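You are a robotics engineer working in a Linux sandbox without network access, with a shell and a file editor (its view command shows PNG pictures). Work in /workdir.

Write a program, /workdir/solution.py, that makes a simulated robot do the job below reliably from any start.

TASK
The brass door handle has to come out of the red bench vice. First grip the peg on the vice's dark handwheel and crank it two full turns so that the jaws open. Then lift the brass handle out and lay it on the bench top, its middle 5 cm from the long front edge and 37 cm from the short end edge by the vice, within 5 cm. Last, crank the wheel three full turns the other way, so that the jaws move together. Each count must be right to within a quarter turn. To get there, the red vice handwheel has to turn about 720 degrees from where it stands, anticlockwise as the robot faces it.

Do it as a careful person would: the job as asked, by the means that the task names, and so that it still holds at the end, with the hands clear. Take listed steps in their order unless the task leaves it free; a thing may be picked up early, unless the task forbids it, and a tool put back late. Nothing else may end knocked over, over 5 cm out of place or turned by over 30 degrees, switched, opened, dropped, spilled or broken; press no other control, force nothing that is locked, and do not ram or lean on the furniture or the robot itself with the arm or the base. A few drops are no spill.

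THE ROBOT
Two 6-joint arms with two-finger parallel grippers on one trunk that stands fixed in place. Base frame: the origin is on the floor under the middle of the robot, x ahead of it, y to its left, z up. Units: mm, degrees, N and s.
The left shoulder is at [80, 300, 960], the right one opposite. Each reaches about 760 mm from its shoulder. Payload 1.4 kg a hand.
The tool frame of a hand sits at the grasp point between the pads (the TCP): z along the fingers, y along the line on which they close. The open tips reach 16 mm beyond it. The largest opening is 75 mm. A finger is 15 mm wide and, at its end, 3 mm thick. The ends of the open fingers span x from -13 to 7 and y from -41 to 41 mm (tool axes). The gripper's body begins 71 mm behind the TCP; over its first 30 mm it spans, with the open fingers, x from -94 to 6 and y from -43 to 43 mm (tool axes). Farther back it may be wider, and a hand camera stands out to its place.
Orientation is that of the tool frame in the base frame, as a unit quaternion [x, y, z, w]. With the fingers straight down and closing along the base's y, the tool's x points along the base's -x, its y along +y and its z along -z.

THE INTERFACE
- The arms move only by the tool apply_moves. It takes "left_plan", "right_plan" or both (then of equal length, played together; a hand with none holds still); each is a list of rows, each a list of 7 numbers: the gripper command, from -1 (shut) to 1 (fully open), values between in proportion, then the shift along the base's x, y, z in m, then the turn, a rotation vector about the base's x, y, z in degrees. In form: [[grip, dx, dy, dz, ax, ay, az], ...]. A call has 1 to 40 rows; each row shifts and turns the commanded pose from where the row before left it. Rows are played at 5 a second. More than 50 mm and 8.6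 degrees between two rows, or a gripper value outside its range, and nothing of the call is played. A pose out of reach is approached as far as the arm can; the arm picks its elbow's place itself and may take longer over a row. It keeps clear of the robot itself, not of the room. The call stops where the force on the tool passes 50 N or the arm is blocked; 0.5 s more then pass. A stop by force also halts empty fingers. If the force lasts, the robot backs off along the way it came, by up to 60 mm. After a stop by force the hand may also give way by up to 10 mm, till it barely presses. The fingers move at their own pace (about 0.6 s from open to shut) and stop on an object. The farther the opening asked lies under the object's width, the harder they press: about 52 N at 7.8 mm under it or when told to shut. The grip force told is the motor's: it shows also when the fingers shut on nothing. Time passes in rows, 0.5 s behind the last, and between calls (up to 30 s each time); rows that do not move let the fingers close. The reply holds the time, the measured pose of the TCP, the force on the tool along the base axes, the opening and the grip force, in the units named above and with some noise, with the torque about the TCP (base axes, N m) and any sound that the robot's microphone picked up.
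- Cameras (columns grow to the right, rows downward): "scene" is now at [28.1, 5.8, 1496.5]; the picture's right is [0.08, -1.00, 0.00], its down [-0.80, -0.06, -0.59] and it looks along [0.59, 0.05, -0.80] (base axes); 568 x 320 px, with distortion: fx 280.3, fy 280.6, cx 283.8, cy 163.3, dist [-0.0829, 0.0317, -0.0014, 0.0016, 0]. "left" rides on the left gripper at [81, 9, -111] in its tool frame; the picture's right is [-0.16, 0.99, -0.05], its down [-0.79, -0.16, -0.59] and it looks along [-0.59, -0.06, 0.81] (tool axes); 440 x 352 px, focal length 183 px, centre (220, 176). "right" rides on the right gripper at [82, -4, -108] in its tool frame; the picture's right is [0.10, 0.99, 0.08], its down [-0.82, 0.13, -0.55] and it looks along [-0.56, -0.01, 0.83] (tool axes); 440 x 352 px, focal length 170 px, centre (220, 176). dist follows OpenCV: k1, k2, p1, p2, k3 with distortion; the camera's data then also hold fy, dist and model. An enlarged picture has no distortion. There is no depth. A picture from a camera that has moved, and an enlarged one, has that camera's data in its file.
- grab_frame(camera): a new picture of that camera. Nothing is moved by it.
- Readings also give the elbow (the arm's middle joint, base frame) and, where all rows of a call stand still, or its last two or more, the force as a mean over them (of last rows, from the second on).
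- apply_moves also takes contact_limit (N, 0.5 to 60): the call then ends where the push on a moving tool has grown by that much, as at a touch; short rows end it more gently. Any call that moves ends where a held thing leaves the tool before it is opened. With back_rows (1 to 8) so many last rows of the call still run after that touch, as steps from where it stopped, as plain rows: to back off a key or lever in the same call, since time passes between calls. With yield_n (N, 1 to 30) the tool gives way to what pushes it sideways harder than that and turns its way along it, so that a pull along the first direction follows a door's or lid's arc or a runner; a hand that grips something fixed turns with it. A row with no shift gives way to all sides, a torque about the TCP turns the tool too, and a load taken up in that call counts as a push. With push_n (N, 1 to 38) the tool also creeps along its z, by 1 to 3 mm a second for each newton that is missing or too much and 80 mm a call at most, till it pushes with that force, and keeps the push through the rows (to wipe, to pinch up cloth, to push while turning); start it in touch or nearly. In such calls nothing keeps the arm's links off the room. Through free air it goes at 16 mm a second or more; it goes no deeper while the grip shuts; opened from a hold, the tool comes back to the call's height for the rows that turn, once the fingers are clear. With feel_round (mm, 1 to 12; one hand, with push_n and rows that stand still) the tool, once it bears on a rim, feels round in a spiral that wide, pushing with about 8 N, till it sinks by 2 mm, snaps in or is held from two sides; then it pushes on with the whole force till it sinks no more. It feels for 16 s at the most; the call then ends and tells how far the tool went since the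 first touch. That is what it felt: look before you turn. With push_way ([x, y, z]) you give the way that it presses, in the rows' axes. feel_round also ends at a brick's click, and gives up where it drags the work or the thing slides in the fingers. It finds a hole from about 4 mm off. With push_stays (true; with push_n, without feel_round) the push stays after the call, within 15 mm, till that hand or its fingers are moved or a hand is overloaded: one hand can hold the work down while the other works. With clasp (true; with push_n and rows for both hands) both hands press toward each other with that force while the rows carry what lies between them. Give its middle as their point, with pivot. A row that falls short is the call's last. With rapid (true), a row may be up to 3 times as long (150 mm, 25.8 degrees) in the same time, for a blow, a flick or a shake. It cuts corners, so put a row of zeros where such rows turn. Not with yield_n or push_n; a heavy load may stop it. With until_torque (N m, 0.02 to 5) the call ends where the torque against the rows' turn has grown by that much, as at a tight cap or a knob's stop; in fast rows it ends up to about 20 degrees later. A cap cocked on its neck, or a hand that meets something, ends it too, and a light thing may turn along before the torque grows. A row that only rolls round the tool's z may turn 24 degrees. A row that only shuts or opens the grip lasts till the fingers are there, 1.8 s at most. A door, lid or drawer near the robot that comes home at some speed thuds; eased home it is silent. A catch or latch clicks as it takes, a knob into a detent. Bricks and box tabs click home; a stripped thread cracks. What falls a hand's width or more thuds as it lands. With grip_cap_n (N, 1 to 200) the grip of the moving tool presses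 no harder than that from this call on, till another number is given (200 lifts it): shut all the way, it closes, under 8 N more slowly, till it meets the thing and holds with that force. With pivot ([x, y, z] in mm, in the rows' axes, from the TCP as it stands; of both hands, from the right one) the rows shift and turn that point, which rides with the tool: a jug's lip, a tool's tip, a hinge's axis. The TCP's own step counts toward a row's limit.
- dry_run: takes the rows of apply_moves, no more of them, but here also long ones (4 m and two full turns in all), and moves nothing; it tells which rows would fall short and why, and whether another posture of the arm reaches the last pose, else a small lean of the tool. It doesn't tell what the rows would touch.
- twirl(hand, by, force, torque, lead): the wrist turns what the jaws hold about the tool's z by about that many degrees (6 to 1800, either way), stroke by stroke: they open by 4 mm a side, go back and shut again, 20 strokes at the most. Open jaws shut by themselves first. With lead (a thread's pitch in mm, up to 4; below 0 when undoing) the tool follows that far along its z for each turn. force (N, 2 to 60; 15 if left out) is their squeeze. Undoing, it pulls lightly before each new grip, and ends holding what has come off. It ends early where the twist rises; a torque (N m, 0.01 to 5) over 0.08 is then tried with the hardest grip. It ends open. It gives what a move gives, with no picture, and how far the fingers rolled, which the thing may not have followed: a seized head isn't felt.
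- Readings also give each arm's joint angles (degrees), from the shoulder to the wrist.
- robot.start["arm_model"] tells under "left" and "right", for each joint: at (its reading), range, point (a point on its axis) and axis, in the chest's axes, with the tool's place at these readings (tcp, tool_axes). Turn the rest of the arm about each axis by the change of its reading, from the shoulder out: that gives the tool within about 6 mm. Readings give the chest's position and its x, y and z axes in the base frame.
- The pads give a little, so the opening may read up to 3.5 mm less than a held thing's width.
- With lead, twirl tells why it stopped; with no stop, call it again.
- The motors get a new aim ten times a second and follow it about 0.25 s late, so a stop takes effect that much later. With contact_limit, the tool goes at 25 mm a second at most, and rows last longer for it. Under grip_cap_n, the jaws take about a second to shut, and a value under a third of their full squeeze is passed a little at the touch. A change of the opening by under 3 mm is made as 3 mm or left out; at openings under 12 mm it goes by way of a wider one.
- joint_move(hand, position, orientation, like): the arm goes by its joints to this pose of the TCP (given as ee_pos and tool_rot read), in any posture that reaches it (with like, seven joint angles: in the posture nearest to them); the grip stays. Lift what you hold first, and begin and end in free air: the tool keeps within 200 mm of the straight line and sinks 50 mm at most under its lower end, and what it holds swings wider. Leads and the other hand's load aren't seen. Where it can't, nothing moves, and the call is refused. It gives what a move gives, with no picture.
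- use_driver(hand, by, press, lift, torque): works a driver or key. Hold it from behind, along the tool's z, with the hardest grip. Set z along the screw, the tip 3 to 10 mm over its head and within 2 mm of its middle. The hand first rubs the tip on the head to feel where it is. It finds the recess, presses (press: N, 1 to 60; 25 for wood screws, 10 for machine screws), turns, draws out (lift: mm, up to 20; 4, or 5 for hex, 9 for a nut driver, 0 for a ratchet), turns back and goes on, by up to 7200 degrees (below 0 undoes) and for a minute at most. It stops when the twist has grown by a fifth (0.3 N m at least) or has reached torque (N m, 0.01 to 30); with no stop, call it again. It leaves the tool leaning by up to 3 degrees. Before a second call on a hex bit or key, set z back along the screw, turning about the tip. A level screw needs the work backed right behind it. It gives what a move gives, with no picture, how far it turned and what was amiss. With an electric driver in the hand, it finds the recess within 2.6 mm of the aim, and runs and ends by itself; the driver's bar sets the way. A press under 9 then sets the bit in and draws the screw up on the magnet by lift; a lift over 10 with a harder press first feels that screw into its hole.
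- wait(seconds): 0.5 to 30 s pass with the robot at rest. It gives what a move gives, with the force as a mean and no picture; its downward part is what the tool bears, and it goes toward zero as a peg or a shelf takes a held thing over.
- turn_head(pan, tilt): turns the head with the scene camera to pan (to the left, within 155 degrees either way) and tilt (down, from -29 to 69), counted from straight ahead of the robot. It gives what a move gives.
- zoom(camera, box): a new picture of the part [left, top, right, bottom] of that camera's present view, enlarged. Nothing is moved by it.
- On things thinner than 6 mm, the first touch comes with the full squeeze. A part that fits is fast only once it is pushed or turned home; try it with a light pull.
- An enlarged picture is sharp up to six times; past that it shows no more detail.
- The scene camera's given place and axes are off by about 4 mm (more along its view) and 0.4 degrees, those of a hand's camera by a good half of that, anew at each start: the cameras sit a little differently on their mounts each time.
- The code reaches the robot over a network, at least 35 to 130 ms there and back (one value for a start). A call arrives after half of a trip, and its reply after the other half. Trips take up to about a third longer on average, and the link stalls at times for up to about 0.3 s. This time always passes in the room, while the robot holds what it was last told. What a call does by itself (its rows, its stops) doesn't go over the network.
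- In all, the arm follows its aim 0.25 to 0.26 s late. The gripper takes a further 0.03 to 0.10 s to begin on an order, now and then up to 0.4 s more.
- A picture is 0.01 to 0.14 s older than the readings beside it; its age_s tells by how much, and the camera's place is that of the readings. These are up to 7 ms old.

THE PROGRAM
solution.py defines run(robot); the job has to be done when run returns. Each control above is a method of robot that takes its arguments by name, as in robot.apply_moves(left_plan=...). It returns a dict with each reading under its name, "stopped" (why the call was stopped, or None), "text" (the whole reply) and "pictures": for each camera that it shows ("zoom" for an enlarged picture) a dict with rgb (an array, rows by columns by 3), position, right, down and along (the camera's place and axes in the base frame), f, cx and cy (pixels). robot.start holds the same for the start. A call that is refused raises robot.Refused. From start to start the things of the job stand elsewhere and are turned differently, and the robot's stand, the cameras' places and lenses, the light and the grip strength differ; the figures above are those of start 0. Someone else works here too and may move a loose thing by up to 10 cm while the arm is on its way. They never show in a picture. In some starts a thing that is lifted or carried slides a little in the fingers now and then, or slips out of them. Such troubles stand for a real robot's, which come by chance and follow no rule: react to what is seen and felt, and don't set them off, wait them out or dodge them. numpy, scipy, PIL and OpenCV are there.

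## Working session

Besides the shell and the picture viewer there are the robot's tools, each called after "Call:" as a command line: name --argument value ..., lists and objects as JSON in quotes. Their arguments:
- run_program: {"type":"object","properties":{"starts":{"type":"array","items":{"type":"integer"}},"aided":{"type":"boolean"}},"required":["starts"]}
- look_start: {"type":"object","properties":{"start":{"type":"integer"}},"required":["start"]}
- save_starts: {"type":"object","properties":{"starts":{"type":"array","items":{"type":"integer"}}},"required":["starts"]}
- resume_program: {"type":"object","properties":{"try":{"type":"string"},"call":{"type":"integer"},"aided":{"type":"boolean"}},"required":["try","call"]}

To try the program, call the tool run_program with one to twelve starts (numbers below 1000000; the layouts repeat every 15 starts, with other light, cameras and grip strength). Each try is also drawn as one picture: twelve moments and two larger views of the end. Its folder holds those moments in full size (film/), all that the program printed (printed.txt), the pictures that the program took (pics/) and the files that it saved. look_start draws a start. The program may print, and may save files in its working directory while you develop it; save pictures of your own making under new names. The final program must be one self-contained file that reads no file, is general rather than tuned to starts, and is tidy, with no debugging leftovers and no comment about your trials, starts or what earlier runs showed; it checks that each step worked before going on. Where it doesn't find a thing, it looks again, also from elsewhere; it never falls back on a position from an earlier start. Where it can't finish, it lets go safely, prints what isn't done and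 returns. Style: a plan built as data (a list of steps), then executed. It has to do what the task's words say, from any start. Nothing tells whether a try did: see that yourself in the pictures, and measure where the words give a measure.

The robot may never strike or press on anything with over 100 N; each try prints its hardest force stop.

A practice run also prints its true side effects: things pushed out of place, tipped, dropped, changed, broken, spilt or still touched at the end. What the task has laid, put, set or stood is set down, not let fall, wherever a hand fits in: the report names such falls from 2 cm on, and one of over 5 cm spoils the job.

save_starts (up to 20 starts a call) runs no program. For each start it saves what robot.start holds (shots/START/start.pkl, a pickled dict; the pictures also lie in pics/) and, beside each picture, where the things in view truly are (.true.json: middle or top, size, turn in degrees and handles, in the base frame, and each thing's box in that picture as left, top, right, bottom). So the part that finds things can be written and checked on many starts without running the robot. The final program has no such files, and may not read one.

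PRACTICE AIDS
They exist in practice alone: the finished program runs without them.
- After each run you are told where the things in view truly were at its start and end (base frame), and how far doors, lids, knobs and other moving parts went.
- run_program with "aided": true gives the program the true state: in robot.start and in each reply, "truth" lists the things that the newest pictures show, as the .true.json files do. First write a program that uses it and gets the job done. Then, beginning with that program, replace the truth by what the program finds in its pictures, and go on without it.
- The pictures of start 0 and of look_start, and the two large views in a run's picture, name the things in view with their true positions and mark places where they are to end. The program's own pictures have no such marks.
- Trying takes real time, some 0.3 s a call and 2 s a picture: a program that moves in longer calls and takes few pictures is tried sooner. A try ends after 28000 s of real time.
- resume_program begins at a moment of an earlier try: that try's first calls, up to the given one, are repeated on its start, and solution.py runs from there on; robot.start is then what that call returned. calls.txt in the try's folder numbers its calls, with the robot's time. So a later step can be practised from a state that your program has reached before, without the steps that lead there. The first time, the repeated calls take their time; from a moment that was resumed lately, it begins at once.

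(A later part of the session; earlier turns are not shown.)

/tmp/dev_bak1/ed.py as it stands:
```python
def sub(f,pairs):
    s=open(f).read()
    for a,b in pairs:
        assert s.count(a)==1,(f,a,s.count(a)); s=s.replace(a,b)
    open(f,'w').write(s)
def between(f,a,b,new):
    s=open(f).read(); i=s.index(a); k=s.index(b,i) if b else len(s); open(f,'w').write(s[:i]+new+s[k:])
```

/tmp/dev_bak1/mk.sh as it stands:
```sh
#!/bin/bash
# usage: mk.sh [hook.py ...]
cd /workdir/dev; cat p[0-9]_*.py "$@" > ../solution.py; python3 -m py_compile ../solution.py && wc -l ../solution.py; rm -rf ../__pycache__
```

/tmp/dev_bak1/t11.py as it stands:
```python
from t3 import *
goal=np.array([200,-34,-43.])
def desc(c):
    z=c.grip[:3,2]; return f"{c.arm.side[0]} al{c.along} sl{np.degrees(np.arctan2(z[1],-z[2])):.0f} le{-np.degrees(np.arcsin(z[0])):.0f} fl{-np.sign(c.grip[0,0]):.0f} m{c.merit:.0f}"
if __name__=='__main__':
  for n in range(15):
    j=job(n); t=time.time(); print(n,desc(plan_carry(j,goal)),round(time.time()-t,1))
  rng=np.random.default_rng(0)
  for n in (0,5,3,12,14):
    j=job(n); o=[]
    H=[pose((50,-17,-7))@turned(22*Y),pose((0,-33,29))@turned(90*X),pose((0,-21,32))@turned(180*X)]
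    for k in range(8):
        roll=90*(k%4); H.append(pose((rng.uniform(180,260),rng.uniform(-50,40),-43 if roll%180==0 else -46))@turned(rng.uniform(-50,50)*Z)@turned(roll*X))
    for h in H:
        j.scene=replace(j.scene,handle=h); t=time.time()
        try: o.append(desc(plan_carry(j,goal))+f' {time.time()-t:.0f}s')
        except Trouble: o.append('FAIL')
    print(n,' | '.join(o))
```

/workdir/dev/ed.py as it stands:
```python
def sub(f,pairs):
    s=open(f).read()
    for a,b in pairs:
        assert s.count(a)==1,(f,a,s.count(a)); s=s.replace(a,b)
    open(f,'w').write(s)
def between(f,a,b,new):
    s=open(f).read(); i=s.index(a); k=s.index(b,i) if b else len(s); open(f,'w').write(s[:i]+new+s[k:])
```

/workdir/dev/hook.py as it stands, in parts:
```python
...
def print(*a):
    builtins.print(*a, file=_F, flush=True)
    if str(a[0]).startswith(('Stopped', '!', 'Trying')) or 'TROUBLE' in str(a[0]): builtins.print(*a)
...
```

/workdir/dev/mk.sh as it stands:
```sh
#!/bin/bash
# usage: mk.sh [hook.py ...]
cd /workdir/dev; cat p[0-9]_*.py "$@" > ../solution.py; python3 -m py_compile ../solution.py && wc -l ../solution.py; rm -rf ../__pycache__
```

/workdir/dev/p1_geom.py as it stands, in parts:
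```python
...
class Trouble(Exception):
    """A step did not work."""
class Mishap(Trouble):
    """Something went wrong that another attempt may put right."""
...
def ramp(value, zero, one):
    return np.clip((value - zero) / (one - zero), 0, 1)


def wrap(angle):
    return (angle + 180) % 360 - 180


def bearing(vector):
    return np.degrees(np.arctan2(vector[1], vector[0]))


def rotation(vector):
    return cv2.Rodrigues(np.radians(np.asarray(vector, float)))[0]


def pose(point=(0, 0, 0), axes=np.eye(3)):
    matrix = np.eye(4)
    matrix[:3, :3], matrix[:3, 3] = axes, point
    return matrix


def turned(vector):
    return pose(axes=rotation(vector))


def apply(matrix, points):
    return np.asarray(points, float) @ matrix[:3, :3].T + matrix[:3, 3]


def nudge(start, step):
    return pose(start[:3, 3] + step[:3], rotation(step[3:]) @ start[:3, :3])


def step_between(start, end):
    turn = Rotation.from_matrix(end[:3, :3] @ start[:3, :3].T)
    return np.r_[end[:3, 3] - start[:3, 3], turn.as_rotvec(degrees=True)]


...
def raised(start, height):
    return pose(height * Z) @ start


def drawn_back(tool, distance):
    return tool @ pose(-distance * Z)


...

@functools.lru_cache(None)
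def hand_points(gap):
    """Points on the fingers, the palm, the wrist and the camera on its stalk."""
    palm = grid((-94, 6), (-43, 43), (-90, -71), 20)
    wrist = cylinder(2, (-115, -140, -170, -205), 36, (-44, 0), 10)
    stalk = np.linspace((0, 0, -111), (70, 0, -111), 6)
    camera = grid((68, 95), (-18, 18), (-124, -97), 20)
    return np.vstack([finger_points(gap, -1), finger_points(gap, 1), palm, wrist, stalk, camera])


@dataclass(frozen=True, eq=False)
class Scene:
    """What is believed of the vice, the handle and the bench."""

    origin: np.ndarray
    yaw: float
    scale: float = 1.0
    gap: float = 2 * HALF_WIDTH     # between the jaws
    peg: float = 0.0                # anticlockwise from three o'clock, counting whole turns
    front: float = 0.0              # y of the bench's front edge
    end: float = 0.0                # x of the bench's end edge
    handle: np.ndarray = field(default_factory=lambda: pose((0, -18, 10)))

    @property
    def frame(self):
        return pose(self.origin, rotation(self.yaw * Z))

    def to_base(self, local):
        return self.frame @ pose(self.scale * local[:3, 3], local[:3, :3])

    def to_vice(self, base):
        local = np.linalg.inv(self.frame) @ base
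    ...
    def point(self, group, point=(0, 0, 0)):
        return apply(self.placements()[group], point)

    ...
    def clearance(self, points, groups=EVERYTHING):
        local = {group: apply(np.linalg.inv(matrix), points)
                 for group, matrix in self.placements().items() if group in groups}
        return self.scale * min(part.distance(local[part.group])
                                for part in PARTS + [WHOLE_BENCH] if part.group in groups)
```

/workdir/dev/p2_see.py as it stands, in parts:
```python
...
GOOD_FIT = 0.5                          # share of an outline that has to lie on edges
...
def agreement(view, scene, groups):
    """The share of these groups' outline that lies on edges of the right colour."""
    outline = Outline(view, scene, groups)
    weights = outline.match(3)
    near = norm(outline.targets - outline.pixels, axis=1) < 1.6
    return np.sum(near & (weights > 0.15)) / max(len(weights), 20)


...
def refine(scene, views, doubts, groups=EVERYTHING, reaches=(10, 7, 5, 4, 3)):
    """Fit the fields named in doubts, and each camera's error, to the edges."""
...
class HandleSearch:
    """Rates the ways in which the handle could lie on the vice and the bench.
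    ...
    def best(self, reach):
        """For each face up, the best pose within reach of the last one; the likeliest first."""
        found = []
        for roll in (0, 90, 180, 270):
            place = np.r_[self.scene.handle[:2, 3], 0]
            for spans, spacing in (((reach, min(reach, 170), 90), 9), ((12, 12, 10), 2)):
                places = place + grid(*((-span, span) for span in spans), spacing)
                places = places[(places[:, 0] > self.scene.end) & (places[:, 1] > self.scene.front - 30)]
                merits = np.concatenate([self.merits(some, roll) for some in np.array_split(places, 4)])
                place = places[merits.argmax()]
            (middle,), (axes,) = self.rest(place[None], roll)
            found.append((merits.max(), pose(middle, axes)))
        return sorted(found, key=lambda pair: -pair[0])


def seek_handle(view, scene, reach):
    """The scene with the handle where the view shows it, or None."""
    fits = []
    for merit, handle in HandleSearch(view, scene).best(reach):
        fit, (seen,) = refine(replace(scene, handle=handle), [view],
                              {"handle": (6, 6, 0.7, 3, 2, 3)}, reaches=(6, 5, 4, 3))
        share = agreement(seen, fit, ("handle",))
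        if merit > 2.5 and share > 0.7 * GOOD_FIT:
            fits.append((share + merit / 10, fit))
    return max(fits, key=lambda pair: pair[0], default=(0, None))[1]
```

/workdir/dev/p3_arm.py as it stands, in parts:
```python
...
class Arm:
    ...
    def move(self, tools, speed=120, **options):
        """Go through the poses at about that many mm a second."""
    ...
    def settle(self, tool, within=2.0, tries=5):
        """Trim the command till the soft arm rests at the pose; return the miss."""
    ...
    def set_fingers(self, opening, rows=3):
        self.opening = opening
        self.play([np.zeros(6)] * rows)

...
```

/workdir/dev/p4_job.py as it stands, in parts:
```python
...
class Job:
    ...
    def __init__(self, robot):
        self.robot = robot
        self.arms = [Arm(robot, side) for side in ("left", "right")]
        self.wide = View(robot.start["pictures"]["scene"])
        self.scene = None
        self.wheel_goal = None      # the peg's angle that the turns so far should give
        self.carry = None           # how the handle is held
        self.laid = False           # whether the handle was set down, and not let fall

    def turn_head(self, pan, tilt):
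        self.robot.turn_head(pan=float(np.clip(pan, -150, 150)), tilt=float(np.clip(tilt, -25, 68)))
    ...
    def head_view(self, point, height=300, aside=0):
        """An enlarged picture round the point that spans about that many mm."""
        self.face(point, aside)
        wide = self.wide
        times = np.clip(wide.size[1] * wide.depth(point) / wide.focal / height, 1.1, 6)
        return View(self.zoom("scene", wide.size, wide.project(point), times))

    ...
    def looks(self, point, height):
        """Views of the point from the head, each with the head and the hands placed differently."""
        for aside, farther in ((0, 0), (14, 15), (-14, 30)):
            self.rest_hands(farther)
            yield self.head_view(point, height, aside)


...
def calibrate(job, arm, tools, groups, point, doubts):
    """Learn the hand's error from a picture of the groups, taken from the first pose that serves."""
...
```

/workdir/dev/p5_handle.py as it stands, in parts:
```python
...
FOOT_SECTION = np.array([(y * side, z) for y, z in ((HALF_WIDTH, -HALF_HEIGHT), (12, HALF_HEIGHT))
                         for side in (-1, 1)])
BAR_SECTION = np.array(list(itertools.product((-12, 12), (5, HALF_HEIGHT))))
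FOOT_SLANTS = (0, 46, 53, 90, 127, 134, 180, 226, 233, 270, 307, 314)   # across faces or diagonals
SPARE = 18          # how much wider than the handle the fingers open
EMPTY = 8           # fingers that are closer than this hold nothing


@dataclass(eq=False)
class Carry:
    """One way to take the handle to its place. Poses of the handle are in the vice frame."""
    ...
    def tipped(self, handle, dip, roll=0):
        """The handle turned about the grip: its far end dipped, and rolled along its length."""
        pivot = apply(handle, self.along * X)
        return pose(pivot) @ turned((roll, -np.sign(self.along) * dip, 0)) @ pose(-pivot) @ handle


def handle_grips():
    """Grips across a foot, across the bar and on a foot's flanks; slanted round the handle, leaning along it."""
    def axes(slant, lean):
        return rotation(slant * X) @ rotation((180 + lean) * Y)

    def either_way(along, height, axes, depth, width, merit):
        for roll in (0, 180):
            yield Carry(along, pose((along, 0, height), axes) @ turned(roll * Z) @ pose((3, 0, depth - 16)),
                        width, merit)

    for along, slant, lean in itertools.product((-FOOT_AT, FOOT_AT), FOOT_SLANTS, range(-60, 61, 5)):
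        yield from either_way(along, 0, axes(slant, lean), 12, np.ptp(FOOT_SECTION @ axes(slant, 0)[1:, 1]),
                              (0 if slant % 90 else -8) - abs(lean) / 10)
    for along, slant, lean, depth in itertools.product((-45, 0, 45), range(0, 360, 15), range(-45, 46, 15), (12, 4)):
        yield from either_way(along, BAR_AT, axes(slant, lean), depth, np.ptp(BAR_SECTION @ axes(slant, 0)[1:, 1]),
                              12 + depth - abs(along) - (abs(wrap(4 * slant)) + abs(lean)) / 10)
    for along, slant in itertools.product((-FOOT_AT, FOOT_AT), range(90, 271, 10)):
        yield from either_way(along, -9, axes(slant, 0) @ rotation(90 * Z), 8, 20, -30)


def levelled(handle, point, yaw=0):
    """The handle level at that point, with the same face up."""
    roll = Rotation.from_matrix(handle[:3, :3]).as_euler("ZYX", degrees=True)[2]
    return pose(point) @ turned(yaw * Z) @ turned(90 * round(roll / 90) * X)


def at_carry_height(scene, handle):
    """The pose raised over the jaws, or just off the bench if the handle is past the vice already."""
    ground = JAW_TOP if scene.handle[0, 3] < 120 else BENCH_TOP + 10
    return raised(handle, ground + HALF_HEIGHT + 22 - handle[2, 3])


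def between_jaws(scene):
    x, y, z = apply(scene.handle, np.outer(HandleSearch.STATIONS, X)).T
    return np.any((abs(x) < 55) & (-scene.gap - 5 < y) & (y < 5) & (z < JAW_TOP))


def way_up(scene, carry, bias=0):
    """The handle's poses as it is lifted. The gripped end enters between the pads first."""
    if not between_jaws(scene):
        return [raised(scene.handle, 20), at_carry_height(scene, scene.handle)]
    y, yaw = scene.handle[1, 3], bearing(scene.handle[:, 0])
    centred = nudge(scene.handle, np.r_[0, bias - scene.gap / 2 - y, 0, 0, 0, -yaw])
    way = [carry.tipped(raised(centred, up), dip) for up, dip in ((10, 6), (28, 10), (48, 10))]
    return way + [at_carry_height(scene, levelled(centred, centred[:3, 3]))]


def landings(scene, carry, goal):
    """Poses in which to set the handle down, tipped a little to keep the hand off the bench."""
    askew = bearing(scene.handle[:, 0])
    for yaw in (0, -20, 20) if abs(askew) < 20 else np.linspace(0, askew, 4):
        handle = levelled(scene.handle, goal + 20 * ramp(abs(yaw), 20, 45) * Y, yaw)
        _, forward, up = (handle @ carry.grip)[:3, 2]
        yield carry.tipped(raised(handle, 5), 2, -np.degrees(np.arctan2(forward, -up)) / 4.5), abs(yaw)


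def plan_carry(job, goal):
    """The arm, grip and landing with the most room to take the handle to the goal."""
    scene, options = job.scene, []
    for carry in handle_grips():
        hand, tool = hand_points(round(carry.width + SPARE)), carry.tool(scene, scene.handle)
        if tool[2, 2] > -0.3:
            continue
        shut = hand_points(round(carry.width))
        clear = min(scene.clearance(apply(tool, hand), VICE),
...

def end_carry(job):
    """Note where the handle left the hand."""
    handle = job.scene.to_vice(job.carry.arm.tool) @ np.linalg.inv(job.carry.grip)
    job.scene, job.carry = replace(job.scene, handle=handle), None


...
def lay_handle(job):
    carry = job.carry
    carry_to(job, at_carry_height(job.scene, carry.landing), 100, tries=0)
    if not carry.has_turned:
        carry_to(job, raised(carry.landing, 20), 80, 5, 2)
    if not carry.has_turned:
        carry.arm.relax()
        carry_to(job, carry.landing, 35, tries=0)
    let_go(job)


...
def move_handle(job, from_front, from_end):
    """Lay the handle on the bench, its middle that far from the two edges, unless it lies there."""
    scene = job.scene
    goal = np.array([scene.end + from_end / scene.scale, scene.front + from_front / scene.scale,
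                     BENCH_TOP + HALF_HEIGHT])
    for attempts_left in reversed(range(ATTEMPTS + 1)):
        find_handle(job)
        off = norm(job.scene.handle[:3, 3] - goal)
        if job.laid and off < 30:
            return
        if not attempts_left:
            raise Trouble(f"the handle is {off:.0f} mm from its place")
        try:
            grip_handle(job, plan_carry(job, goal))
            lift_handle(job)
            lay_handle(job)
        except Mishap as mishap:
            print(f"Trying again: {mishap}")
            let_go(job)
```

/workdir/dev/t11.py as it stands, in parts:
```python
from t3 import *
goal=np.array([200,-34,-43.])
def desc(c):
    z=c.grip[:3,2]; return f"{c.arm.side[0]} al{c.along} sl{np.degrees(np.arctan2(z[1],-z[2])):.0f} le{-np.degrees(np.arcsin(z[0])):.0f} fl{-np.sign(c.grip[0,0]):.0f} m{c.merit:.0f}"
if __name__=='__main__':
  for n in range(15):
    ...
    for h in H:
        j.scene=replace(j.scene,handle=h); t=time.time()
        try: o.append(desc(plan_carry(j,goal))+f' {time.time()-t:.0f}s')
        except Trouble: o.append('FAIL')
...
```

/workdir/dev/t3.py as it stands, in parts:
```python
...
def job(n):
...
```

```bash
cd /workdir/dev && python3 - <<'E'
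from ed import *
between('p2_see.py','def seek_handle(',None,'''def seek_handle(view, scene):
    """The scene with the handle where the view shows it, near its last place or not; else None."""
    _, (view,) = refine(scene, [view], {}, FIXTURES)
    search, fits = HandleSearch(view, scene), [(2.1 * GOOD_FIT, None)]
    for merit, handle in search.best(18) + search.best(270):
        fit, (seen,) = refine(replace(scene, handle=handle), [view],
                              {"handle": (6, 6, 0.7, 3, 2, 3)}, reaches=(6, 5, 4, 3))
        fits.append((agreement(seen, fit, ("handle",)) + merit / 10, fit))
    return max(fits, key=lambda pair: pair[0])[1]


''')
sub('p2_see.py',[('''within reach of the last one; the likeliest first."""''','''within reach of the last one, with its merit."""'''),
('''        return sorted(found, key=lambda pair: -pair[0])
''','''        return found
''')])
sub('p4_job.py',[('''        self.laid = False           # whether the handle was set down, and not let fall
''','''        self.laid = False           # whether the handle was set down, and not let fall
        self.missed = []            # hand poses at which a grip of the handle failed
''')])
sub('p5_handle.py',[
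('''EMPTY = 8           # fingers that are closer than this hold nothing
''','''EMPTY = 8           # fingers that are closer than this hold nothing
SAG = 45            # how far the soft arm sinks under the handle's weight
FREE_PLAY = 40      # how far the handle can be drawn along the jaws before a foot nears the slide
''')])
between('p5_handle.py','def way_up(','def landings(','''def way_up(scene, carry, bias=0):
    """The handle's poses as it is lifted: gripped end first, and drawn toward the open bench."""
    if not between_jaws(scene):
        return [raised(scene.handle, 20), at_carry_height(scene, scene.handle)]
    (x, y), yaw = scene.handle[:2, 3], bearing(scene.handle[:, 0])
    centred = nudge(scene.handle, np.r_[0, bias - scene.gap / 2 - y, 0, 0, 0, -yaw])
    drawn = max(FREE_PLAY - x, 0) if carry.along > 0 else 0
    way = [carry.tipped(pose((share * drawn, 0, up)) @ centred, dip)
           for share, up, dip in ((0.3, 10, 6), (0.7, 28, 10), (1, 48, 10))]
    return way + [at_carry_height(scene, levelled(centred, centred[:3, 3] + (drawn + 40) * X))]


''')
between('p5_handle.py','def plan_carry(','def end_carry(','''def room_for(scene, carry):
    """The arm's least room over the whole carry, for which it has to aim high."""
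    tool = carry.tool(scene, scene.handle)
    aloft = [raised(carry.tool(scene, handle), SAG)
             for handle in (*way_up(scene, carry), at_carry_height(scene, carry.landing))]
    return carry.arm.room([drawn_back(tool, 70), tool, *aloft, carry.tool(scene, carry.landing)])


def clear_carries(scene, goal):
    """The grips and landings in which the hand keeps off the vice and the bench."""
    for carry in handle_grips():
        tool = carry.tool(scene, scene.handle)
        if tool[2, 2] > -0.3:
            continue
        hand, shut = hand_points(round(carry.width + SPARE)), hand_points(round(carry.width))
        clear = min(scene.clearance(apply(tool, hand), VICE),
                    scene.clearance(apply(tool, hand), ("bench",)) + 10)
        if clear < 4:
            continue
        tools = [drawn_back(tool, 30)] + [carry.tool(scene, h) for h in way_up(scene, carry)]
        clear = min(clear, *(scene.clearance(apply(tool, shut), VICE) for tool in tools))
        for landing, askew in landings(scene, carry, goal):
            last = carry.tool(scene, landing)
            least = min(clear, scene.clearance(apply(last, hand), VICE),
                        scene.clearance(apply(last, shut[shut[:, 2] < -30]), ("bench",)) + 6)
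            if least > 4:
                yield replace(carry, landing=landing, merit=carry.merit + 2 * min(least, 17) - askew)


def plan_carry(job, goal):
    """The arm, grip and landing with the most room to take the handle to the goal, or None."""
    scene, best, best_merit = job.scene, None, -np.inf
    for carry in sorted(clear_carries(scene, goal), key=lambda carry: -carry.merit):
        tool = carry.tool(scene, scene.handle)
        merit = carry.merit - 12 * sum(norm(step_between(tool, missed)) < 30 for missed in job.missed)
        for option in (replace(carry, arm=arm) for arm in job.arms if merit + 25 > best_merit):
            room = min(room_for(scene, option), 25)
            if room > 1 and merit + room > best_merit:
                best, best_merit = option, merit + room
    return best


def find_handle(job):
    """Seek the handle round its last place; if it has moved, make sure in a close view."""
    last = job.scene.point("body", (*job.scene.handle[:2, 3], -15))
    for view in job.looks(last, 260):
        scene = seek_handle(view, job.scene) or seek_handle(job.head_view(last, 440), job.scene)
        if scene and norm(scene.point("handle") - last) > 45:
            view = job.head_view(scene.point("handle"), 260)
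            scene = seek_handle(view, scene)
        if scene:
            job.scene = scene
            return view
    raise Trouble("the handle is not in sight")


def choose_carry(job, goal):
    """Plan a carry and learn that hand's error; plan anew if the error leaves little room."""
    carry = None
    for _ in range(2):
        carry = plan_carry(job, goal) or carry
        if carry is None:
            raise Trouble("no arm can take the handle to its place")
        tool = carry.tool(job.scene, job.scene.handle)
        groups = (*VICE, "handle") if norm(tool[:3, 3] - job.scene.origin) < 130 else ("handle",)
        job.missed.append(tool)
        calibrate(job, carry.arm, [drawn_back(tool, 70), drawn_back(tool, 100)], groups,
                  job.scene.point("handle", 0.5 * carry.along * X), {"handle": (4, 3, 1, 3, 2, 2)})
        job.missed.pop()
        if room_for(job.scene, carry) > 6:
            break
    return carry


def grip_handle(job, carry):
    """Put the fingers round the handle, wider where there is room, and shut them."""
    arm, tool = carry.arm, carry.tool(job.scene, job.scene.handle)
    narrow, wide = (job.scene.clearance(apply(tool, hand_points(round(carry.width + spare))), FIXTURES)
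                    for spare in (SPARE, 2 * SPARE))
    arm.opening = carry.width + SPARE * (2 if wide > min(narrow - 2, 20) else 1)
    job.missed.append(tool)
    for short in (40, 0):
        arm.move([drawn_back(tool, short)], 50)
        if arm.settle(drawn_back(tool, short), 2.5, 3) > 9:
            raise Mishap("the hand did not get to the handle")
    arm.set_fingers(0, 4)
    leeway = 5 if abs(carry.along) == FOOT_AT else 16       # the bar may turn to lie flat on the pads
    if arm.gap < EMPTY or abs(arm.gap - carry.width * job.scene.scale) > leeway:
        raise Mishap("the fingers did not get a good hold of the handle")
    job.missed.pop()
    job.carry, job.laid = replace(carry, width=arm.gap), False


''')
sub('p5_handle.py',[('grip_handle(job, plan_carry(job, goal))','grip_handle(job, choose_carry(job, goal))')])
E
cat > t19.py <<'E'
"""planner on typical poses in/at the vice"""
from t11 import *
H={'std':pose((0,-33,10)),'B':pose((50,-20,-6))@turned(26*Y),'Bs':pose((60,-20,-8))@turned(24*Y)@turned(90*X),'Bs2':pose((60,-20,-8))@turned(24*Y)@turned(-90*X),'Bu':pose((60,-20,5))@turned(30*Y)@turned(180*X),
'side':pose((0,-25,29))@turned(90*X),'up':pose((0,-21,32))@turned(180*X),'C':pose((-50,-25,-7))@turned(-25*Y),'top':pose((20,-50,61))@turned(10*Z),'tops':pose((20,-30,80))@turned(25*Z)@turned(90*X),
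'base':pose((155,-32,-45))@turned(20*Z)@turned(-95*X),'base2':pose((125,-20,-36))@turned(-5*Z)@turned(6*Y)}
for n in eval(sys.argv[1]):
    j=job(n); o=[]
    for k in (sys.argv[2:] or H):
        j.scene=replace(j.scene,handle=H[k]); t=time.time(); c=plan_carry(j,goal)
        o.append(k+':'+(desc(c)+f' r{room_for(j.scene,c):.0f}' if c else 'FAIL')+f' {time.time()-t:.0f}s')
    print(n,' | '.join(o),flush=True)
E
(python3 t19.py "(0,5,10,14)" > a.txt & python3 t19.py "(2,4,7,12)" > b.txt; wait); cat a.txt b.txt
```

```text
0 std:r al80 sl53 le20 fl1 m12 r7 5s | B:FAIL 5s | Bs:FAIL 5s | Bs2:FAIL 5s | Bu:FAIL 5s | side:FAIL 6s | up:FAIL 6s | C:FAIL 3s | top:FAIL 14s | tops:r al45 sl-30 le15 fl-1 m-20 r2 19s | base:r al80 sl160 le-0 fl-1 m-2 r54 4s | base2:r al0 sl60 le30 fl-1 m43 r36 3s
5 std:r al80 sl53 le20 fl1 m32 r6 3s | B:FAIL 5s | Bs:FAIL 5s | Bs2:r al80 sl160 le-0 fl-1 m-9 r6 4s | Bu:FAIL 5s | side:FAIL 5s | up:r al80 sl-127 le50 fl-1 m23 r3 5s | C:FAIL 3s | top:FAIL 13s | tops:FAIL 21s | base:r al80 sl160 le-0 fl-1 m-1 r61 4s | base2:r al0 sl60 le30 fl-1 m43 r44 3s
10 std:r al80 sl53 le50 fl-1 m9 r17 4s | B:FAIL 5s | Bs:FAIL 5s | Bs2:r al80 sl160 le-0 fl-1 m-9 r6 4s | Bu:FAIL 5s | side:FAIL 5s | up:r al80 sl-127 le50 fl-1 m9 r5 5s | C:FAIL 3s | top:FAIL 13s | tops:FAIL 21s | base:r al80 sl160 le-0 fl-1 m-1 r60 4s | base2:r al0 sl60 le30 fl-1 m43 r39 3s
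14 std:l al80 sl53 le20 fl1 m32 r23 2s | B:l al45 sl30 le-0 fl1 m1 r11 3s | Bs:l al45 sl-60 le-0 fl1 m1 r12 3s | Bs2:l al0 sl120 le30 fl1 m9 r10 3s | Bu:l al80 sl-130 le-0 fl-1 m4 r30 2s | side:l al80 sl-46 le20 fl1 m32 r22 3s | up:l al80 sl-127 le20 fl1 m32 r23 3s | C:l al-45 sl60 le-0 fl-1 m-10 r28 2s | top:l al80 sl53 le10 fl1 m33 r26 3s | tops:l al80 sl-46 le-0 fl1 m34 r30 4s | base:l al0 sl105 le-0 fl-1 m35 r21 2s | base2:l al0 sl15 le15 fl1 m50 r21 3s
2 std:r al80 sl46 le45 fl-1 m29 r41 2s | B:r al45 sl45 le30 fl-1 m-26 r2 5s | Bs:r al45 sl-45 le30 fl-1 m-41 r20 5s | Bs2:r al80 sl160 le-0 fl-1 m-9 r14 4s | Bu:FAIL 5s | side:r al80 sl-46 le45 fl-1 m29 r26 3s | up:r al80 sl-127 le45 fl-1 m29 r43 3s | C:FAIL 3s | top:r al80 sl53 le45 fl-1 m30 r31 4s | tops:r al80 sl-46 le50 fl-1 m24 r25 6s | base:r al0 sl105 le45 fl-1 m28 r31 2s | base2:r al0 sl0 le45 fl-1 m54 r24 3s
4 std:r al80 sl46 le45 fl-1 m30 r23 2s | B:FAIL 5s | Bs:FAIL 5s | Bs2:FAIL 5s | Bu:FAIL 5s | side:r al80 sl-46 le50 fl-1 m25 r22 3s | up:r al80 sl-127 le45 fl-1 m30 r29 3s | C:FAIL 3s | top:r al80 sl53 le50 fl-1 m23 r25 4s | tops:r al80 sl-46 le50 fl-1 m25 r7 9s | base:r al0 sl105 le45 fl-1 m29 r18 2s | base2:r al0 sl15 le45 fl-1 m48 r37 3s
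7 std:r al80 sl46 le45 fl-1 m29 r27 2s | B:FAIL 5s | Bs:r al45 sl-45 le30 fl-1 m-41 r8 5s | Bs2:r al80 sl160 le-0 fl-1 m-9 r9 4s | Bu:FAIL 5s | side:r al80 sl-46 le50 fl-1 m24 r25 3s | up:r al80 sl-127 le45 fl-1 m29 r34 3s | C:FAIL 3s | top:r al80 sl53 le45 fl-1 m30 r18 4s | tops:r al80 sl-46 le50 fl-1 m24 r6 10s | base:r al0 sl120 le30 fl-1 m15 r26 3s | base2:r al0 sl15 le45 fl-1 m48 r34 3s
12 std:r al80 sl46 le45 fl-1 m29 r31 2s | B:r al45 sl30 le30 fl-1 m-3 r19 3s | Bs:r al45 sl-60 le30 fl-1 m-14 r28 3s | Bs2:r al0 sl105 le45 fl-1 m15 r17 2s | Bu:r al80 sl-120 le-0 fl-1 m4 r16 3s | side:r al80 sl-53 le45 fl-1 m29 r36 3s | up:r al80 sl-134 le45 fl-1 m29 r31 3s | C:FAIL 3s | top:r al80 sl53 le25 fl-1 m32 r30 3s | tops:r al80 sl-46 le20 fl-1 m32 r29 4s | base:r al0 sl90 le45 fl-1 m38 r25 2s | base2:r al0 sl0 le30 fl-1 m55 r24 3s
```

```bash
cd /workdir/dev && cat > t20.py <<'E'
"""details of options"""
from t11 import *
H={'std':pose((0,-33,10)),'B':pose((50,-20,-6))@turned(26*Y),'C':pose((-50,-25,-7))@turned(-25*Y)}
n=int(sys.argv[1]); j=job(n); s=j.scene=replace(j.scene,handle=H[sys.argv[2]]); rows=[]
for c in handle_grips():
    tool=c.tool(s,s.handle)
    if tool[2,2]>-0.1: continue
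    hand,shut=hand_points(round(c.width+SPARE)),hand_points(round(c.width))
    cv,cb=s.clearance(apply(tool,hand),VICE),s.clearance(apply(tool,hand),('bench',))
    if min(cv,cb+10)<2: continue
    for a in j.arms:
        r0=a.room([tool])
        if r0<3: continue
        L=next(landings(s,c,goal))[0]; last=c.tool(s,L)
        way=[c.tool(s,h) for h in way_up(s,c)]
        rows.append((min(cv,17)*2+min(r0,25)+c.merit,desc(replace(c,arm=a)),f'cv{cv:.0f} cb{cb:.0f} r{r0:.0f} way',[round(s.clearance(apply(t,shut),VICE)) for t in way],[round(a.room([raised(t,45)])) for t in way],'land',round(s.clearance(apply(last,hand),VICE)),round(s.clearance(apply(last,shut[shut[:,2]<-30]),('bench',))),round(a.room([last]))))
for r in sorted(rows,key=lambda r:-r[0])[:int(sys.argv[3])]: print(*r[1:])
E
python3 t20.py 10 std 30 | tr -d ','; echo; python3 t20.py 4 B 14| tr -d ','; echo;  python3 t20.py 10 B 14| tr -d ','
```

```text
l al-80 sl46 le-15 fl-1 m-2 cv20 cb38 r25 way [19 17 17 19] [19 8 -1 -1] land -16 21 -1
l al-80 sl46 le-10 fl-1 m-1 cv21 cb38 r24 way [19 18 18 19] [21 10 0 -1] land -14 25 -1
l al-80 sl46 le-20 fl-1 m-2 cv18 cb38 r26 way [19 16 16 19] [16 5 -1 -1] land -17 17 -1
l al-80 sl53 le-20 fl-1 m-2 cv20 cb36 r27 way [18 16 17 19] [31 29 19 5] land -18 12 10
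l al-80 sl46 le-5 fl-1 m-0 cv17 cb39 r23 way [20 18 19 19] [22 10 0 -1] land -17 29 -1
l al-80 sl46 le-25 fl-1 m-2 cv17 cb38 r27 way [19 15 16 18] [12 1 -1 -1] land -16 11 -1
l al-80 sl53 le-25 fl-1 m-2 cv19 cb36 r27 way [17 15 17 18] [32 23 14 3] land -16 7 12
l al-80 sl53 le-30 fl-1 m-3 cv18 cb31 r28 way [17 14 16 18] [30 17 8 0] land -16 0 12
l al-80 sl46 le-0 fl-1 m0 cv20 cb39 r22 way [17 18 20 20] [21 10 0 -1] land -12 31 -1
l al-80 sl46 le-30 fl-1 m-3 cv17 cb36 r28 way [18 15 16 18] [8 -1 -1 -1] land -16 4 -1
l al-80 sl53 le-35 fl-1 m-4 cv17 cb26 r29 way [16 14 16 18] [23 10 2 -1] land -15 -6 12
l al-80 sl46 le-45 fl1 m-4 cv17 cb37 r31 way [16 15 17 18] [17 3 -1 -1] land -16 18 2
r al80 sl46 le45 fl-1 m-4 cv17 cb37 r47 way [27 43 56 100] [9 -1 -1 -1] land 204 18 30
l al-80 sl53 le-15 fl-1 m-2 cv15 cb37 r26 way [17 17 17 19] [30 32 23 5] land -16 17 7
l al-80 sl46 le-35 fl-1 m-4 cv16 cb30 r29 way [17 14 15 18] [2 -1 -1 -1] land -18 -3 -1
l al-80 sl46 le-50 fl1 m-5 cv17 cb37 r29 way [17 15 17 18] [13 -1 -1 -1] land -16 9 4
l al-80 sl53 le-50 fl1 m-5 cv17 cb36 r29 way [17 15 18 17] [23 20 13 7] land -16 8 20
r al80 sl46 le50 fl-1 m-5 cv17 cb37 r47 way [28 43 55 100] [12 1 -1 1] land 203 9 28
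r al80 sl53 le50 fl-1 m-5 cv17 cb36 r45 way [28 43 55 99] [33 22 16 23] land 203 8 28
l al-80 sl53 le-40 fl-1 m-4 cv16 cb20 r30 way [16 14 17 18] [14 2 -1 -1] land -14 -13 10
r al80 sl53 le55 fl-1 m-6 cv17 cb36 r45 way [28 42 55 99] [33 22 16 23] land 203 -1 26
l al-80 sl46 le-55 fl1 m-6 cv17 cb37 r28 way [17 15 17 18] [7 -1 -1 -1] land -17 -1 7
l al-80 sl53 le-55 fl1 m-6 cv17 cb36 r28 way [17 15 18 17] [22 15 5 3] land -15 -1 21
r al80 sl46 le55 fl-1 m-6 cv17 cb37 r47 way [28 43 55 100] [14 2 -1 2] land 203 -1 26
l al-80 sl46 le5 fl-1 m-0 cv17 cb39 r21 way [9 13 18 19] [19 9 -1 -1] land -10 30 -1
l al-80 sl46 le-40 fl-1 m-4 cv16 cb24 r30 way [17 14 15 17] [-1 -1 -1 -1] land -15 -10 -1
l al-80 sl53 le-60 fl1 m-6 cv17 cb36 r27 way [17 16 18 17] [19 6 -1 0] land -17 -11 21
r al80 sl46 le60 fl-1 m-6 cv17 cb35 r45 way [28 43 55 100] [14 2 -1 3] land 203 -11 24
r al80 sl53 le60 fl-1 m-6 cv17 cb36 r45 way [28 42 55 100] [32 20 14 22] land 203 -11 24
l al-80 sl46 le-60 fl1 m-6 cv17 cb38 r26 way [17 15 17 17] [1 -1 -1 -1] land -18 -11 8

r al80 sl0 le20 fl-1 m-10 cv43 cb5 r35 way [43 43 48 116] [-1 -1 -1 -1] land 152 57 27
r al80 sl0 le25 fl-1 m-10 cv43 cb5 r51 way [46 46 47 116] [10 -1 -1 -1] land 160 55 33
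r al80 sl0 le30 fl-1 m-11 cv43 cb-5 r59 way [47 47 47 116] [29 6 -1 -1] land 167 53 40
r al0 sl0 le45 fl-1 m12 cv5 cb8 r54 way [10 6 7 58] [41 33 24 -1] land 122 42 59
r al80 sl0 le15 fl-1 m-10 cv41 cb4 r17 way [36 34 44 111] [-1 -1 -1 -1] land 144 59 19
r al0 sl-15 le45 fl-1 m6 cv4 cb4 r33 way [8 3 3 56] [16 9 1 -1] land 118 38 49
r al0 sl15 le45 fl-1 m6 cv2 cb4 r64 way [7 3 3 56] [56 53 47 -1] land 128 38 69
r al45 sl0 le30 fl-1 m-24 cv22 cb20 r42 way [28 33 32 87] [-1 -1 -1 -1] land 131 64 35
r al45 sl15 le30 fl-1 m-30 cv25 cb15 r59 way [29 31 30 85] [26 2 -1 -1] land 133 57 47
r al45 sl0 le30 fl-1 m-32 cv27 cb25 r45 way [34 38 37 93] [0 -1 -1 -1] land 135 72 34
r al0 sl0 le30 fl-1 m13 cv2 cb45 r7 way [4 4 5 60] [-1 -1 -1 -1] land 103 71 32
r al45 sl30 le30 fl-1 m-36 cv29 cb8 r68 way [30 28 28 84] [51 29 19 -1] land 139 49 59
r al45 sl15 le15 fl-1 m-28 cv17 cb25 r16 way [12 16 21 83] [-1 -1 -1 -1] land 111 63 24
r al45 sl15 le30 fl-1 m-38 cv31 cb19 r61 way [35 36 36 92] [29 4 -1 -1] land 137 65 46

r al45 sl30 le30 fl-1 m-36 cv29 cb8 r33 way [30 28 28 84] [3 -1 -1 -1] land 139 49 8
r al45 sl45 le30 fl-1 m-42 cv23 cb-1 r62 way [27 24 25 83] [50 37 29 -1] land 146 41 37
r al45 sl30 le30 fl-1 m-44 cv35 cb11 r37 way [36 34 34 90] [7 -1 -1 -1] land 143 56 9
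r al45 sl45 le15 fl-1 m-48 cv17 cb22 r53 way [10 9 14 80] [29 13 4 -1] land 126 52 41
r al45 sl45 le30 fl-1 m-50 cv28 cb1 r63 way [32 30 30 89] [53 42 33 -1] land 151 47 37
r al45 sl45 le15 fl-1 m-40 cv10 cb18 r50 way [3 3 8 74] [23 9 1 -1] land 123 46 41
r al45 sl30 le15 fl-1 m-42 cv17 cb26 r9 way [15 13 21 85] [-1 -1 -1 -1] land 119 62 -1
l al45 sl75 le-15 fl1 m-28 cv5 cb6 r15 way [7 9 15 56] [20 23 23 -1] land 65 28 -1
r al45 sl60 le15 fl-1 m-42 cv6 cb13 r64 way [4 8 11 71] [59 54 50 8] land 126 43 39
l al45 sl75 le-15 fl1 m-36 cv7 cb10 r15 way [6 6 15 60] [20 23 23 1] land 63 32 -1
r al45 sl30 le15 fl-1 m-34 cv10 cb20 r6 way [9 6 15 79] [-1 -1 -1 -1] land 116 55 -1
l al45 sl60 le-15 fl1 m-42 cv11 cb22 r11 way [12 17 22 79] [4 3 -1 -1] land 65 41 -1
l al45 sl60 le-15 fl1 m-34 cv4 cb18 r6 way [5 11 22 72] [0 -1 -1 -1] land 66 36 -1
l al45 sl60 le15 fl-1 m-42 cv6 cb13 r6 way [4 8 11 71] [-1 -1 -1 -1] land 126 43 -1
```

```bash
cd /workdir/dev && python3 - <<'E'
from ed import *
between('p5_handle.py','def at_carry_height(','def between_jaws(','')
between('p5_handle.py','def way_up(','def landings(','''def way_up(scene, carry, bias=0):
    """The handle's poses as it is lifted: gripped end first, and drawn toward the open bench."""
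    x, y, z = scene.handle[:3, 3]
    if not between_jaws(scene):
        return [raised(scene.handle, up) for up in (20, 32 if x > 120 else max(OVER_JAWS - z, 32))]
    to_centre = np.r_[0, bias - scene.gap / 2 - y, 0, 0, 0, -bearing(scene.handle[:, 0])]
    centred = nudge(scene.handle, to_centre)
    drawn = max(FREE_PLAY - x, 0) if carry.along > 0 else 0
    way = [carry.tipped(pose((share * drawn, 0, up)) @ centred, dip)
           for share, up, dip in ((0.3, 10, 6), (0.7, 28, 10), (1, 48, 10))]
    if x > FREE_PLAY - 10:      # it hangs half out of the jaws already
        return way + [pose((max(170 - x, 0), 0, 0)) @ way[-1]]
    return way + [levelled(centred, (x + 2 * drawn, centred[1, 3], OVER_JAWS))]


def over_landing(scene, carry):
    height = way_up(scene, carry)[-1][2, 3]
    return levelled(carry.landing, (*carry.landing[:2, 3], height), bearing(carry.landing[:, 0]))


''')
sub('p5_handle.py',[
('at_carry_height(scene, carry.landing))]','over_landing(scene, carry))]'),
('at_carry_height(job.scene, carry.landing)','over_landing(job.scene, carry)'),
('''SAG = 45 ''','''OVER_JAWS = JAW_TOP + HALF_HEIGHT + 22
SAG = 45 '''),
('''if merit + 25 > best_merit):
            room = min(room_for(scene, option), 25)
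            if room > 1 and merit + room > best_merit:
                best, best_merit = option, merit + room
''','''if merit + 40 > best_merit):
            ease = 40 * np.sqrt(ramp(room_for(scene, option), 1, 25))
            if ease and merit + ease > best_merit:
                best, best_merit = option, merit + ease
''')])
E
(python3 t19.py "(0,5,10,14)" std B Bs Bs2 Bu side up base > a.txt & python3 t19.py "(2,4,7,12)" std B Bs Bs2 Bu side up base > b.txt; wait); cat a.txt b.txt
```

```text
0 std:r al80 sl53 le20 fl1 m32 r7 3s | B:r al45 sl45 le30 fl-1 m-26 r25 4s | Bs:r al45 sl-45 le15 fl-1 m-26 r13 4s | Bs2:r al80 sl160 le-0 fl-1 m-9 r57 3s | Bu:r al80 sl-120 le-0 fl-1 m4 r35 2s | side:FAIL 6s | up:FAIL 6s | base:r al80 sl160 le-0 fl-1 m-2 r59 4s
5 std:r al80 sl53 le50 fl-1 m23 r14 3s | B:r al45 sl45 le30 fl-1 m-27 r25 4s | Bs:r al45 sl-45 le30 fl-1 m-39 r37 4s | Bs2:r al80 sl160 le-0 fl-1 m-9 r53 3s | Bu:r al80 sl-120 le-0 fl-1 m4 r25 2s | side:FAIL 5s | up:r al80 sl-127 le50 fl-1 m23 r3 5s | base:r al80 sl160 le-0 fl-1 m-1 r63 4s
10 std:r al80 sl53 le20 fl1 m32 r13 3s | B:r al45 sl45 le30 fl-1 m-25 r30 4s | Bs:r al45 sl-45 le15 fl-1 m-28 r17 4s | Bs2:r al80 sl160 le-0 fl-1 m-9 r59 3s | Bu:r al80 sl-120 le-0 fl-1 m4 r38 2s | side:FAIL 6s | up:r al80 sl-127 le45 fl-1 m30 r5 4s | base:r al80 sl160 le-0 fl-1 m-1 r65 4s
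14 std:l al80 sl53 le20 fl1 m32 r23 2s | B:l al45 sl15 le-0 fl1 m7 r16 2s | Bs:l al45 sl-75 le-0 fl1 m7 r18 2s | Bs2:l al45 sl105 le-0 fl1 m7 r18 2s | Bu:l al80 sl-150 le-0 fl-1 m4 r32 2s | side:l al80 sl-46 le25 fl1 m31 r24 3s | up:l al80 sl-127 le20 fl1 m32 r23 3s | base:l al0 sl105 le-0 fl-1 m35 r22 2s
2 std:r al80 sl46 le45 fl-1 m29 r41 2s | B:r al0 sl0 le45 fl-1 m20 r34 2s | Bs:r al0 sl-90 le45 fl-1 m20 r39 2s | Bs2:r al0 sl90 le45 fl-1 m20 r36 2s | Bu:r al80 sl-130 le-0 fl-1 m4 r27 2s | side:r al80 sl-46 le45 fl-1 m29 r26 3s | up:r al80 sl-127 le45 fl-1 m29 r43 3s | base:r al0 sl105 le45 fl-1 m28 r32 2s
4 std:r al80 sl46 le45 fl-1 m30 r23 2s | B:r al0 sl0 le45 fl-1 m21 r23 2s | Bs:r al0 sl-90 le45 fl-1 m21 r33 2s | Bs2:r al0 sl90 le45 fl-1 m21 r20 2s | Bu:r al80 sl-120 le-0 fl-1 m4 r27 2s | side:r al80 sl-46 le50 fl-1 m25 r22 3s | up:r al80 sl-127 le45 fl-1 m30 r29 3s | base:r al0 sl105 le45 fl-1 m29 r19 2s
7 std:r al80 sl46 le45 fl-1 m29 r27 2s | B:r al0 sl0 le45 fl-1 m20 r17 2s | Bs:r al0 sl-90 le45 fl-1 m20 r28 2s | Bs2:r al0 sl105 le45 fl-1 m15 r42 2s | Bu:r al80 sl-120 le-0 fl-1 m4 r35 2s | side:r al80 sl-46 le50 fl-1 m24 r25 3s | up:r al80 sl-127 le45 fl-1 m29 r34 3s | base:r al0 sl120 le30 fl-1 m15 r26 3s
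12 std:r al80 sl46 le45 fl-1 m29 r31 2s | B:r al0 sl0 le45 fl-1 m20 r40 2s | Bs:r al0 sl-90 le45 fl-1 m20 r44 2s | Bs2:r al0 sl90 le45 fl-1 m20 r42 2s | Bu:r al80 sl180 le20 fl-1 m24 r13 2s | side:r al80 sl-53 le45 fl-1 m29 r36 3s | up:r al80 sl-134 le45 fl-1 m29 r31 3s | base:r al0 sl90 le45 fl-1 m38 r26 2s
```

```bash
cd /workdir/dev && python3 - <<'E'
from ed import *
between('p5_handle.py','def handle_grips(','def levelled(','''@functools.lru_cache(None)
def handle_grips():
    """Grips across a foot, across the bar and on a foot's flanks.

    Each is slanted round the handle and leans along it. Far from the handle's
    middle only a grip across a diagonal keeps it from swinging down.
    """
    grips = []

    def axes(slant, lean=0):
        return rotation(slant * X) @ rotation((180 + lean) * Y)

    def add(along, height, tool_axes, depth, width, merit):
        for roll in (0, 180):
            grip = pose((along, 0, height), tool_axes) @ turned(roll * Z) @ pose((3, 0, depth - 16))
            grips.append(Carry(along, grip, width, merit))

    feet = (-FOOT_AT, FOOT_AT)
    for along, slant, lean in itertools.product(feet, FOOT_SLANTS, range(-60, 61, 5)):
        add(along, 0, axes(slant, lean), 12, np.ptp(FOOT_SECTION @ axes(slant)[1:, 1]),
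            (0 if slant % 90 else -8) - abs(lean) / 10)
    for along, slant, lean, depth in itertools.product(
            (-45, -20, 0, 20, 45), range(0, 360, 15), range(-45, 46, 15), (12, 4)):
        add(along, BAR_AT, axes(slant, lean), depth, np.ptp(BAR_SECTION @ axes(slant)[1:, 1]),
            12 + depth - along ** 2 / 45 - (abs(wrap(4 * slant)) + abs(lean)) / 10)
    for along, slant in itertools.product(feet, range(90, 271, 10)):
        add(along, -9, axes(slant) @ rotation(90 * Z), 8, 20, -30)
    return grips


''')
sub('p5_handle.py',[('''            if least > 4:
                yield replace(carry, landing=landing, merit=carry.merit + 2 * min(least, 17) - askew)
''','''            if least > 3:
                merit = carry.merit + 45 * np.sqrt(ramp(least, 3, 17)) - askew
                yield replace(carry, landing=landing, merit=merit)
''')])
E
(python3 t19.py "(0,5,10,14)" std B Bs Bs2 Bu  base > a.txt & python3 t19.py "(2,4,7,12)" std B Bs Bs2 Bu  base > b.txt; wait); cat a.txt b.txt; ./mk.sh hook.py
```

```text
0 std:r al80 sl53 le20 fl1 m43 r7 3s | B:r al20 sl45 le30 fl-1 m11 r17 5s | Bs:r al20 sl-45 le30 fl-1 m23 r26 3s | Bs2:r al20 sl135 le30 fl-1 m22 r11 4s | Bu:r al80 sl-120 le-0 fl-1 m15 r35 4s | base:r al80 sl160 le-0 fl-1 m10 r59 6s
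5 std:r al80 sl53 le50 fl-1 m35 r14 3s | B:r al20 sl45 le30 fl-1 m12 r8 6s | Bs:r al20 sl-45 le30 fl-1 m21 r20 4s | Bs2:r al80 sl160 le-0 fl-1 m3 r53 5s | Bu:r al80 sl-120 le-0 fl-1 m15 r25 4s | base:r al80 sl160 le-0 fl-1 m11 r63 6s
10 std:r al80 sl53 le20 fl1 m43 r13 3s | B:r al20 sl45 le30 fl-1 m12 r19 5s | Bs:r al20 sl-45 le30 fl-1 m25 r29 4s | Bs2:r al20 sl135 le30 fl-1 m22 r14 5s | Bu:r al80 sl-120 le-0 fl-1 m15 r38 4s | base:r al80 sl160 le-0 fl-1 m11 r65 6s
14 std:l al80 sl53 le20 fl1 m43 r23 3s | B:l al20 sl15 le-0 fl1 m43 r14 3s | Bs:l al20 sl-75 le-0 fl1 m54 r15 2s | Bs2:l al20 sl105 le15 fl1 m52 r16 3s | Bu:l al20 sl-165 le-0 fl1 m44 r14 3s | base:l al0 sl105 le-0 fl-1 m46 r22 3s
2 std:r al80 sl46 le45 fl-1 m40 r41 3s | B:r al0 sl0 le45 fl-1 m24 r34 3s | Bs:r al20 sl-60 le30 fl-1 m37 r23 3s | Bs2:r al20 sl120 le30 fl-1 m35 r16 3s | Bu:r al20 sl-150 le30 fl-1 m25 r38 3s | base:r al0 sl105 le45 fl-1 m40 r32 3s
4 std:r al80 sl46 le45 fl-1 m40 r23 2s | B:r al0 sl0 le45 fl-1 m28 r23 3s | Bs:r al0 sl-90 le45 fl-1 m28 r33 3s | Bs2:r al0 sl105 le45 fl-1 m24 r45 3s | Bu:r al20 sl-150 le30 fl-1 m27 r21 3s | base:r al0 sl105 le45 fl-1 m41 r19 3s
7 std:r al80 sl46 le45 fl-1 m40 r27 2s | B:r al0 sl0 le45 fl-1 m24 r17 3s | Bs:r al0 sl-90 le45 fl-1 m25 r28 3s | Bs2:r al0 sl105 le45 fl-1 m22 r42 4s | Bu:r al20 sl-150 le30 fl-1 m25 r23 3s | base:r al0 sl120 le30 fl-1 m25 r26 4s
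12 std:r al80 sl46 le45 fl-1 m40 r31 3s | B:r al20 sl0 le30 fl-1 m45 r15 3s | Bs:r al20 sl-90 le30 fl-1 m54 r24 2s | Bs2:r al20 sl105 le30 fl-1 m46 r38 3s | Bu:r al20 sl180 le30 fl-1 m49 r22 2s | base:r al0 sl90 le45 fl-1 m50 r26 3s
1462 ../solution.py
```

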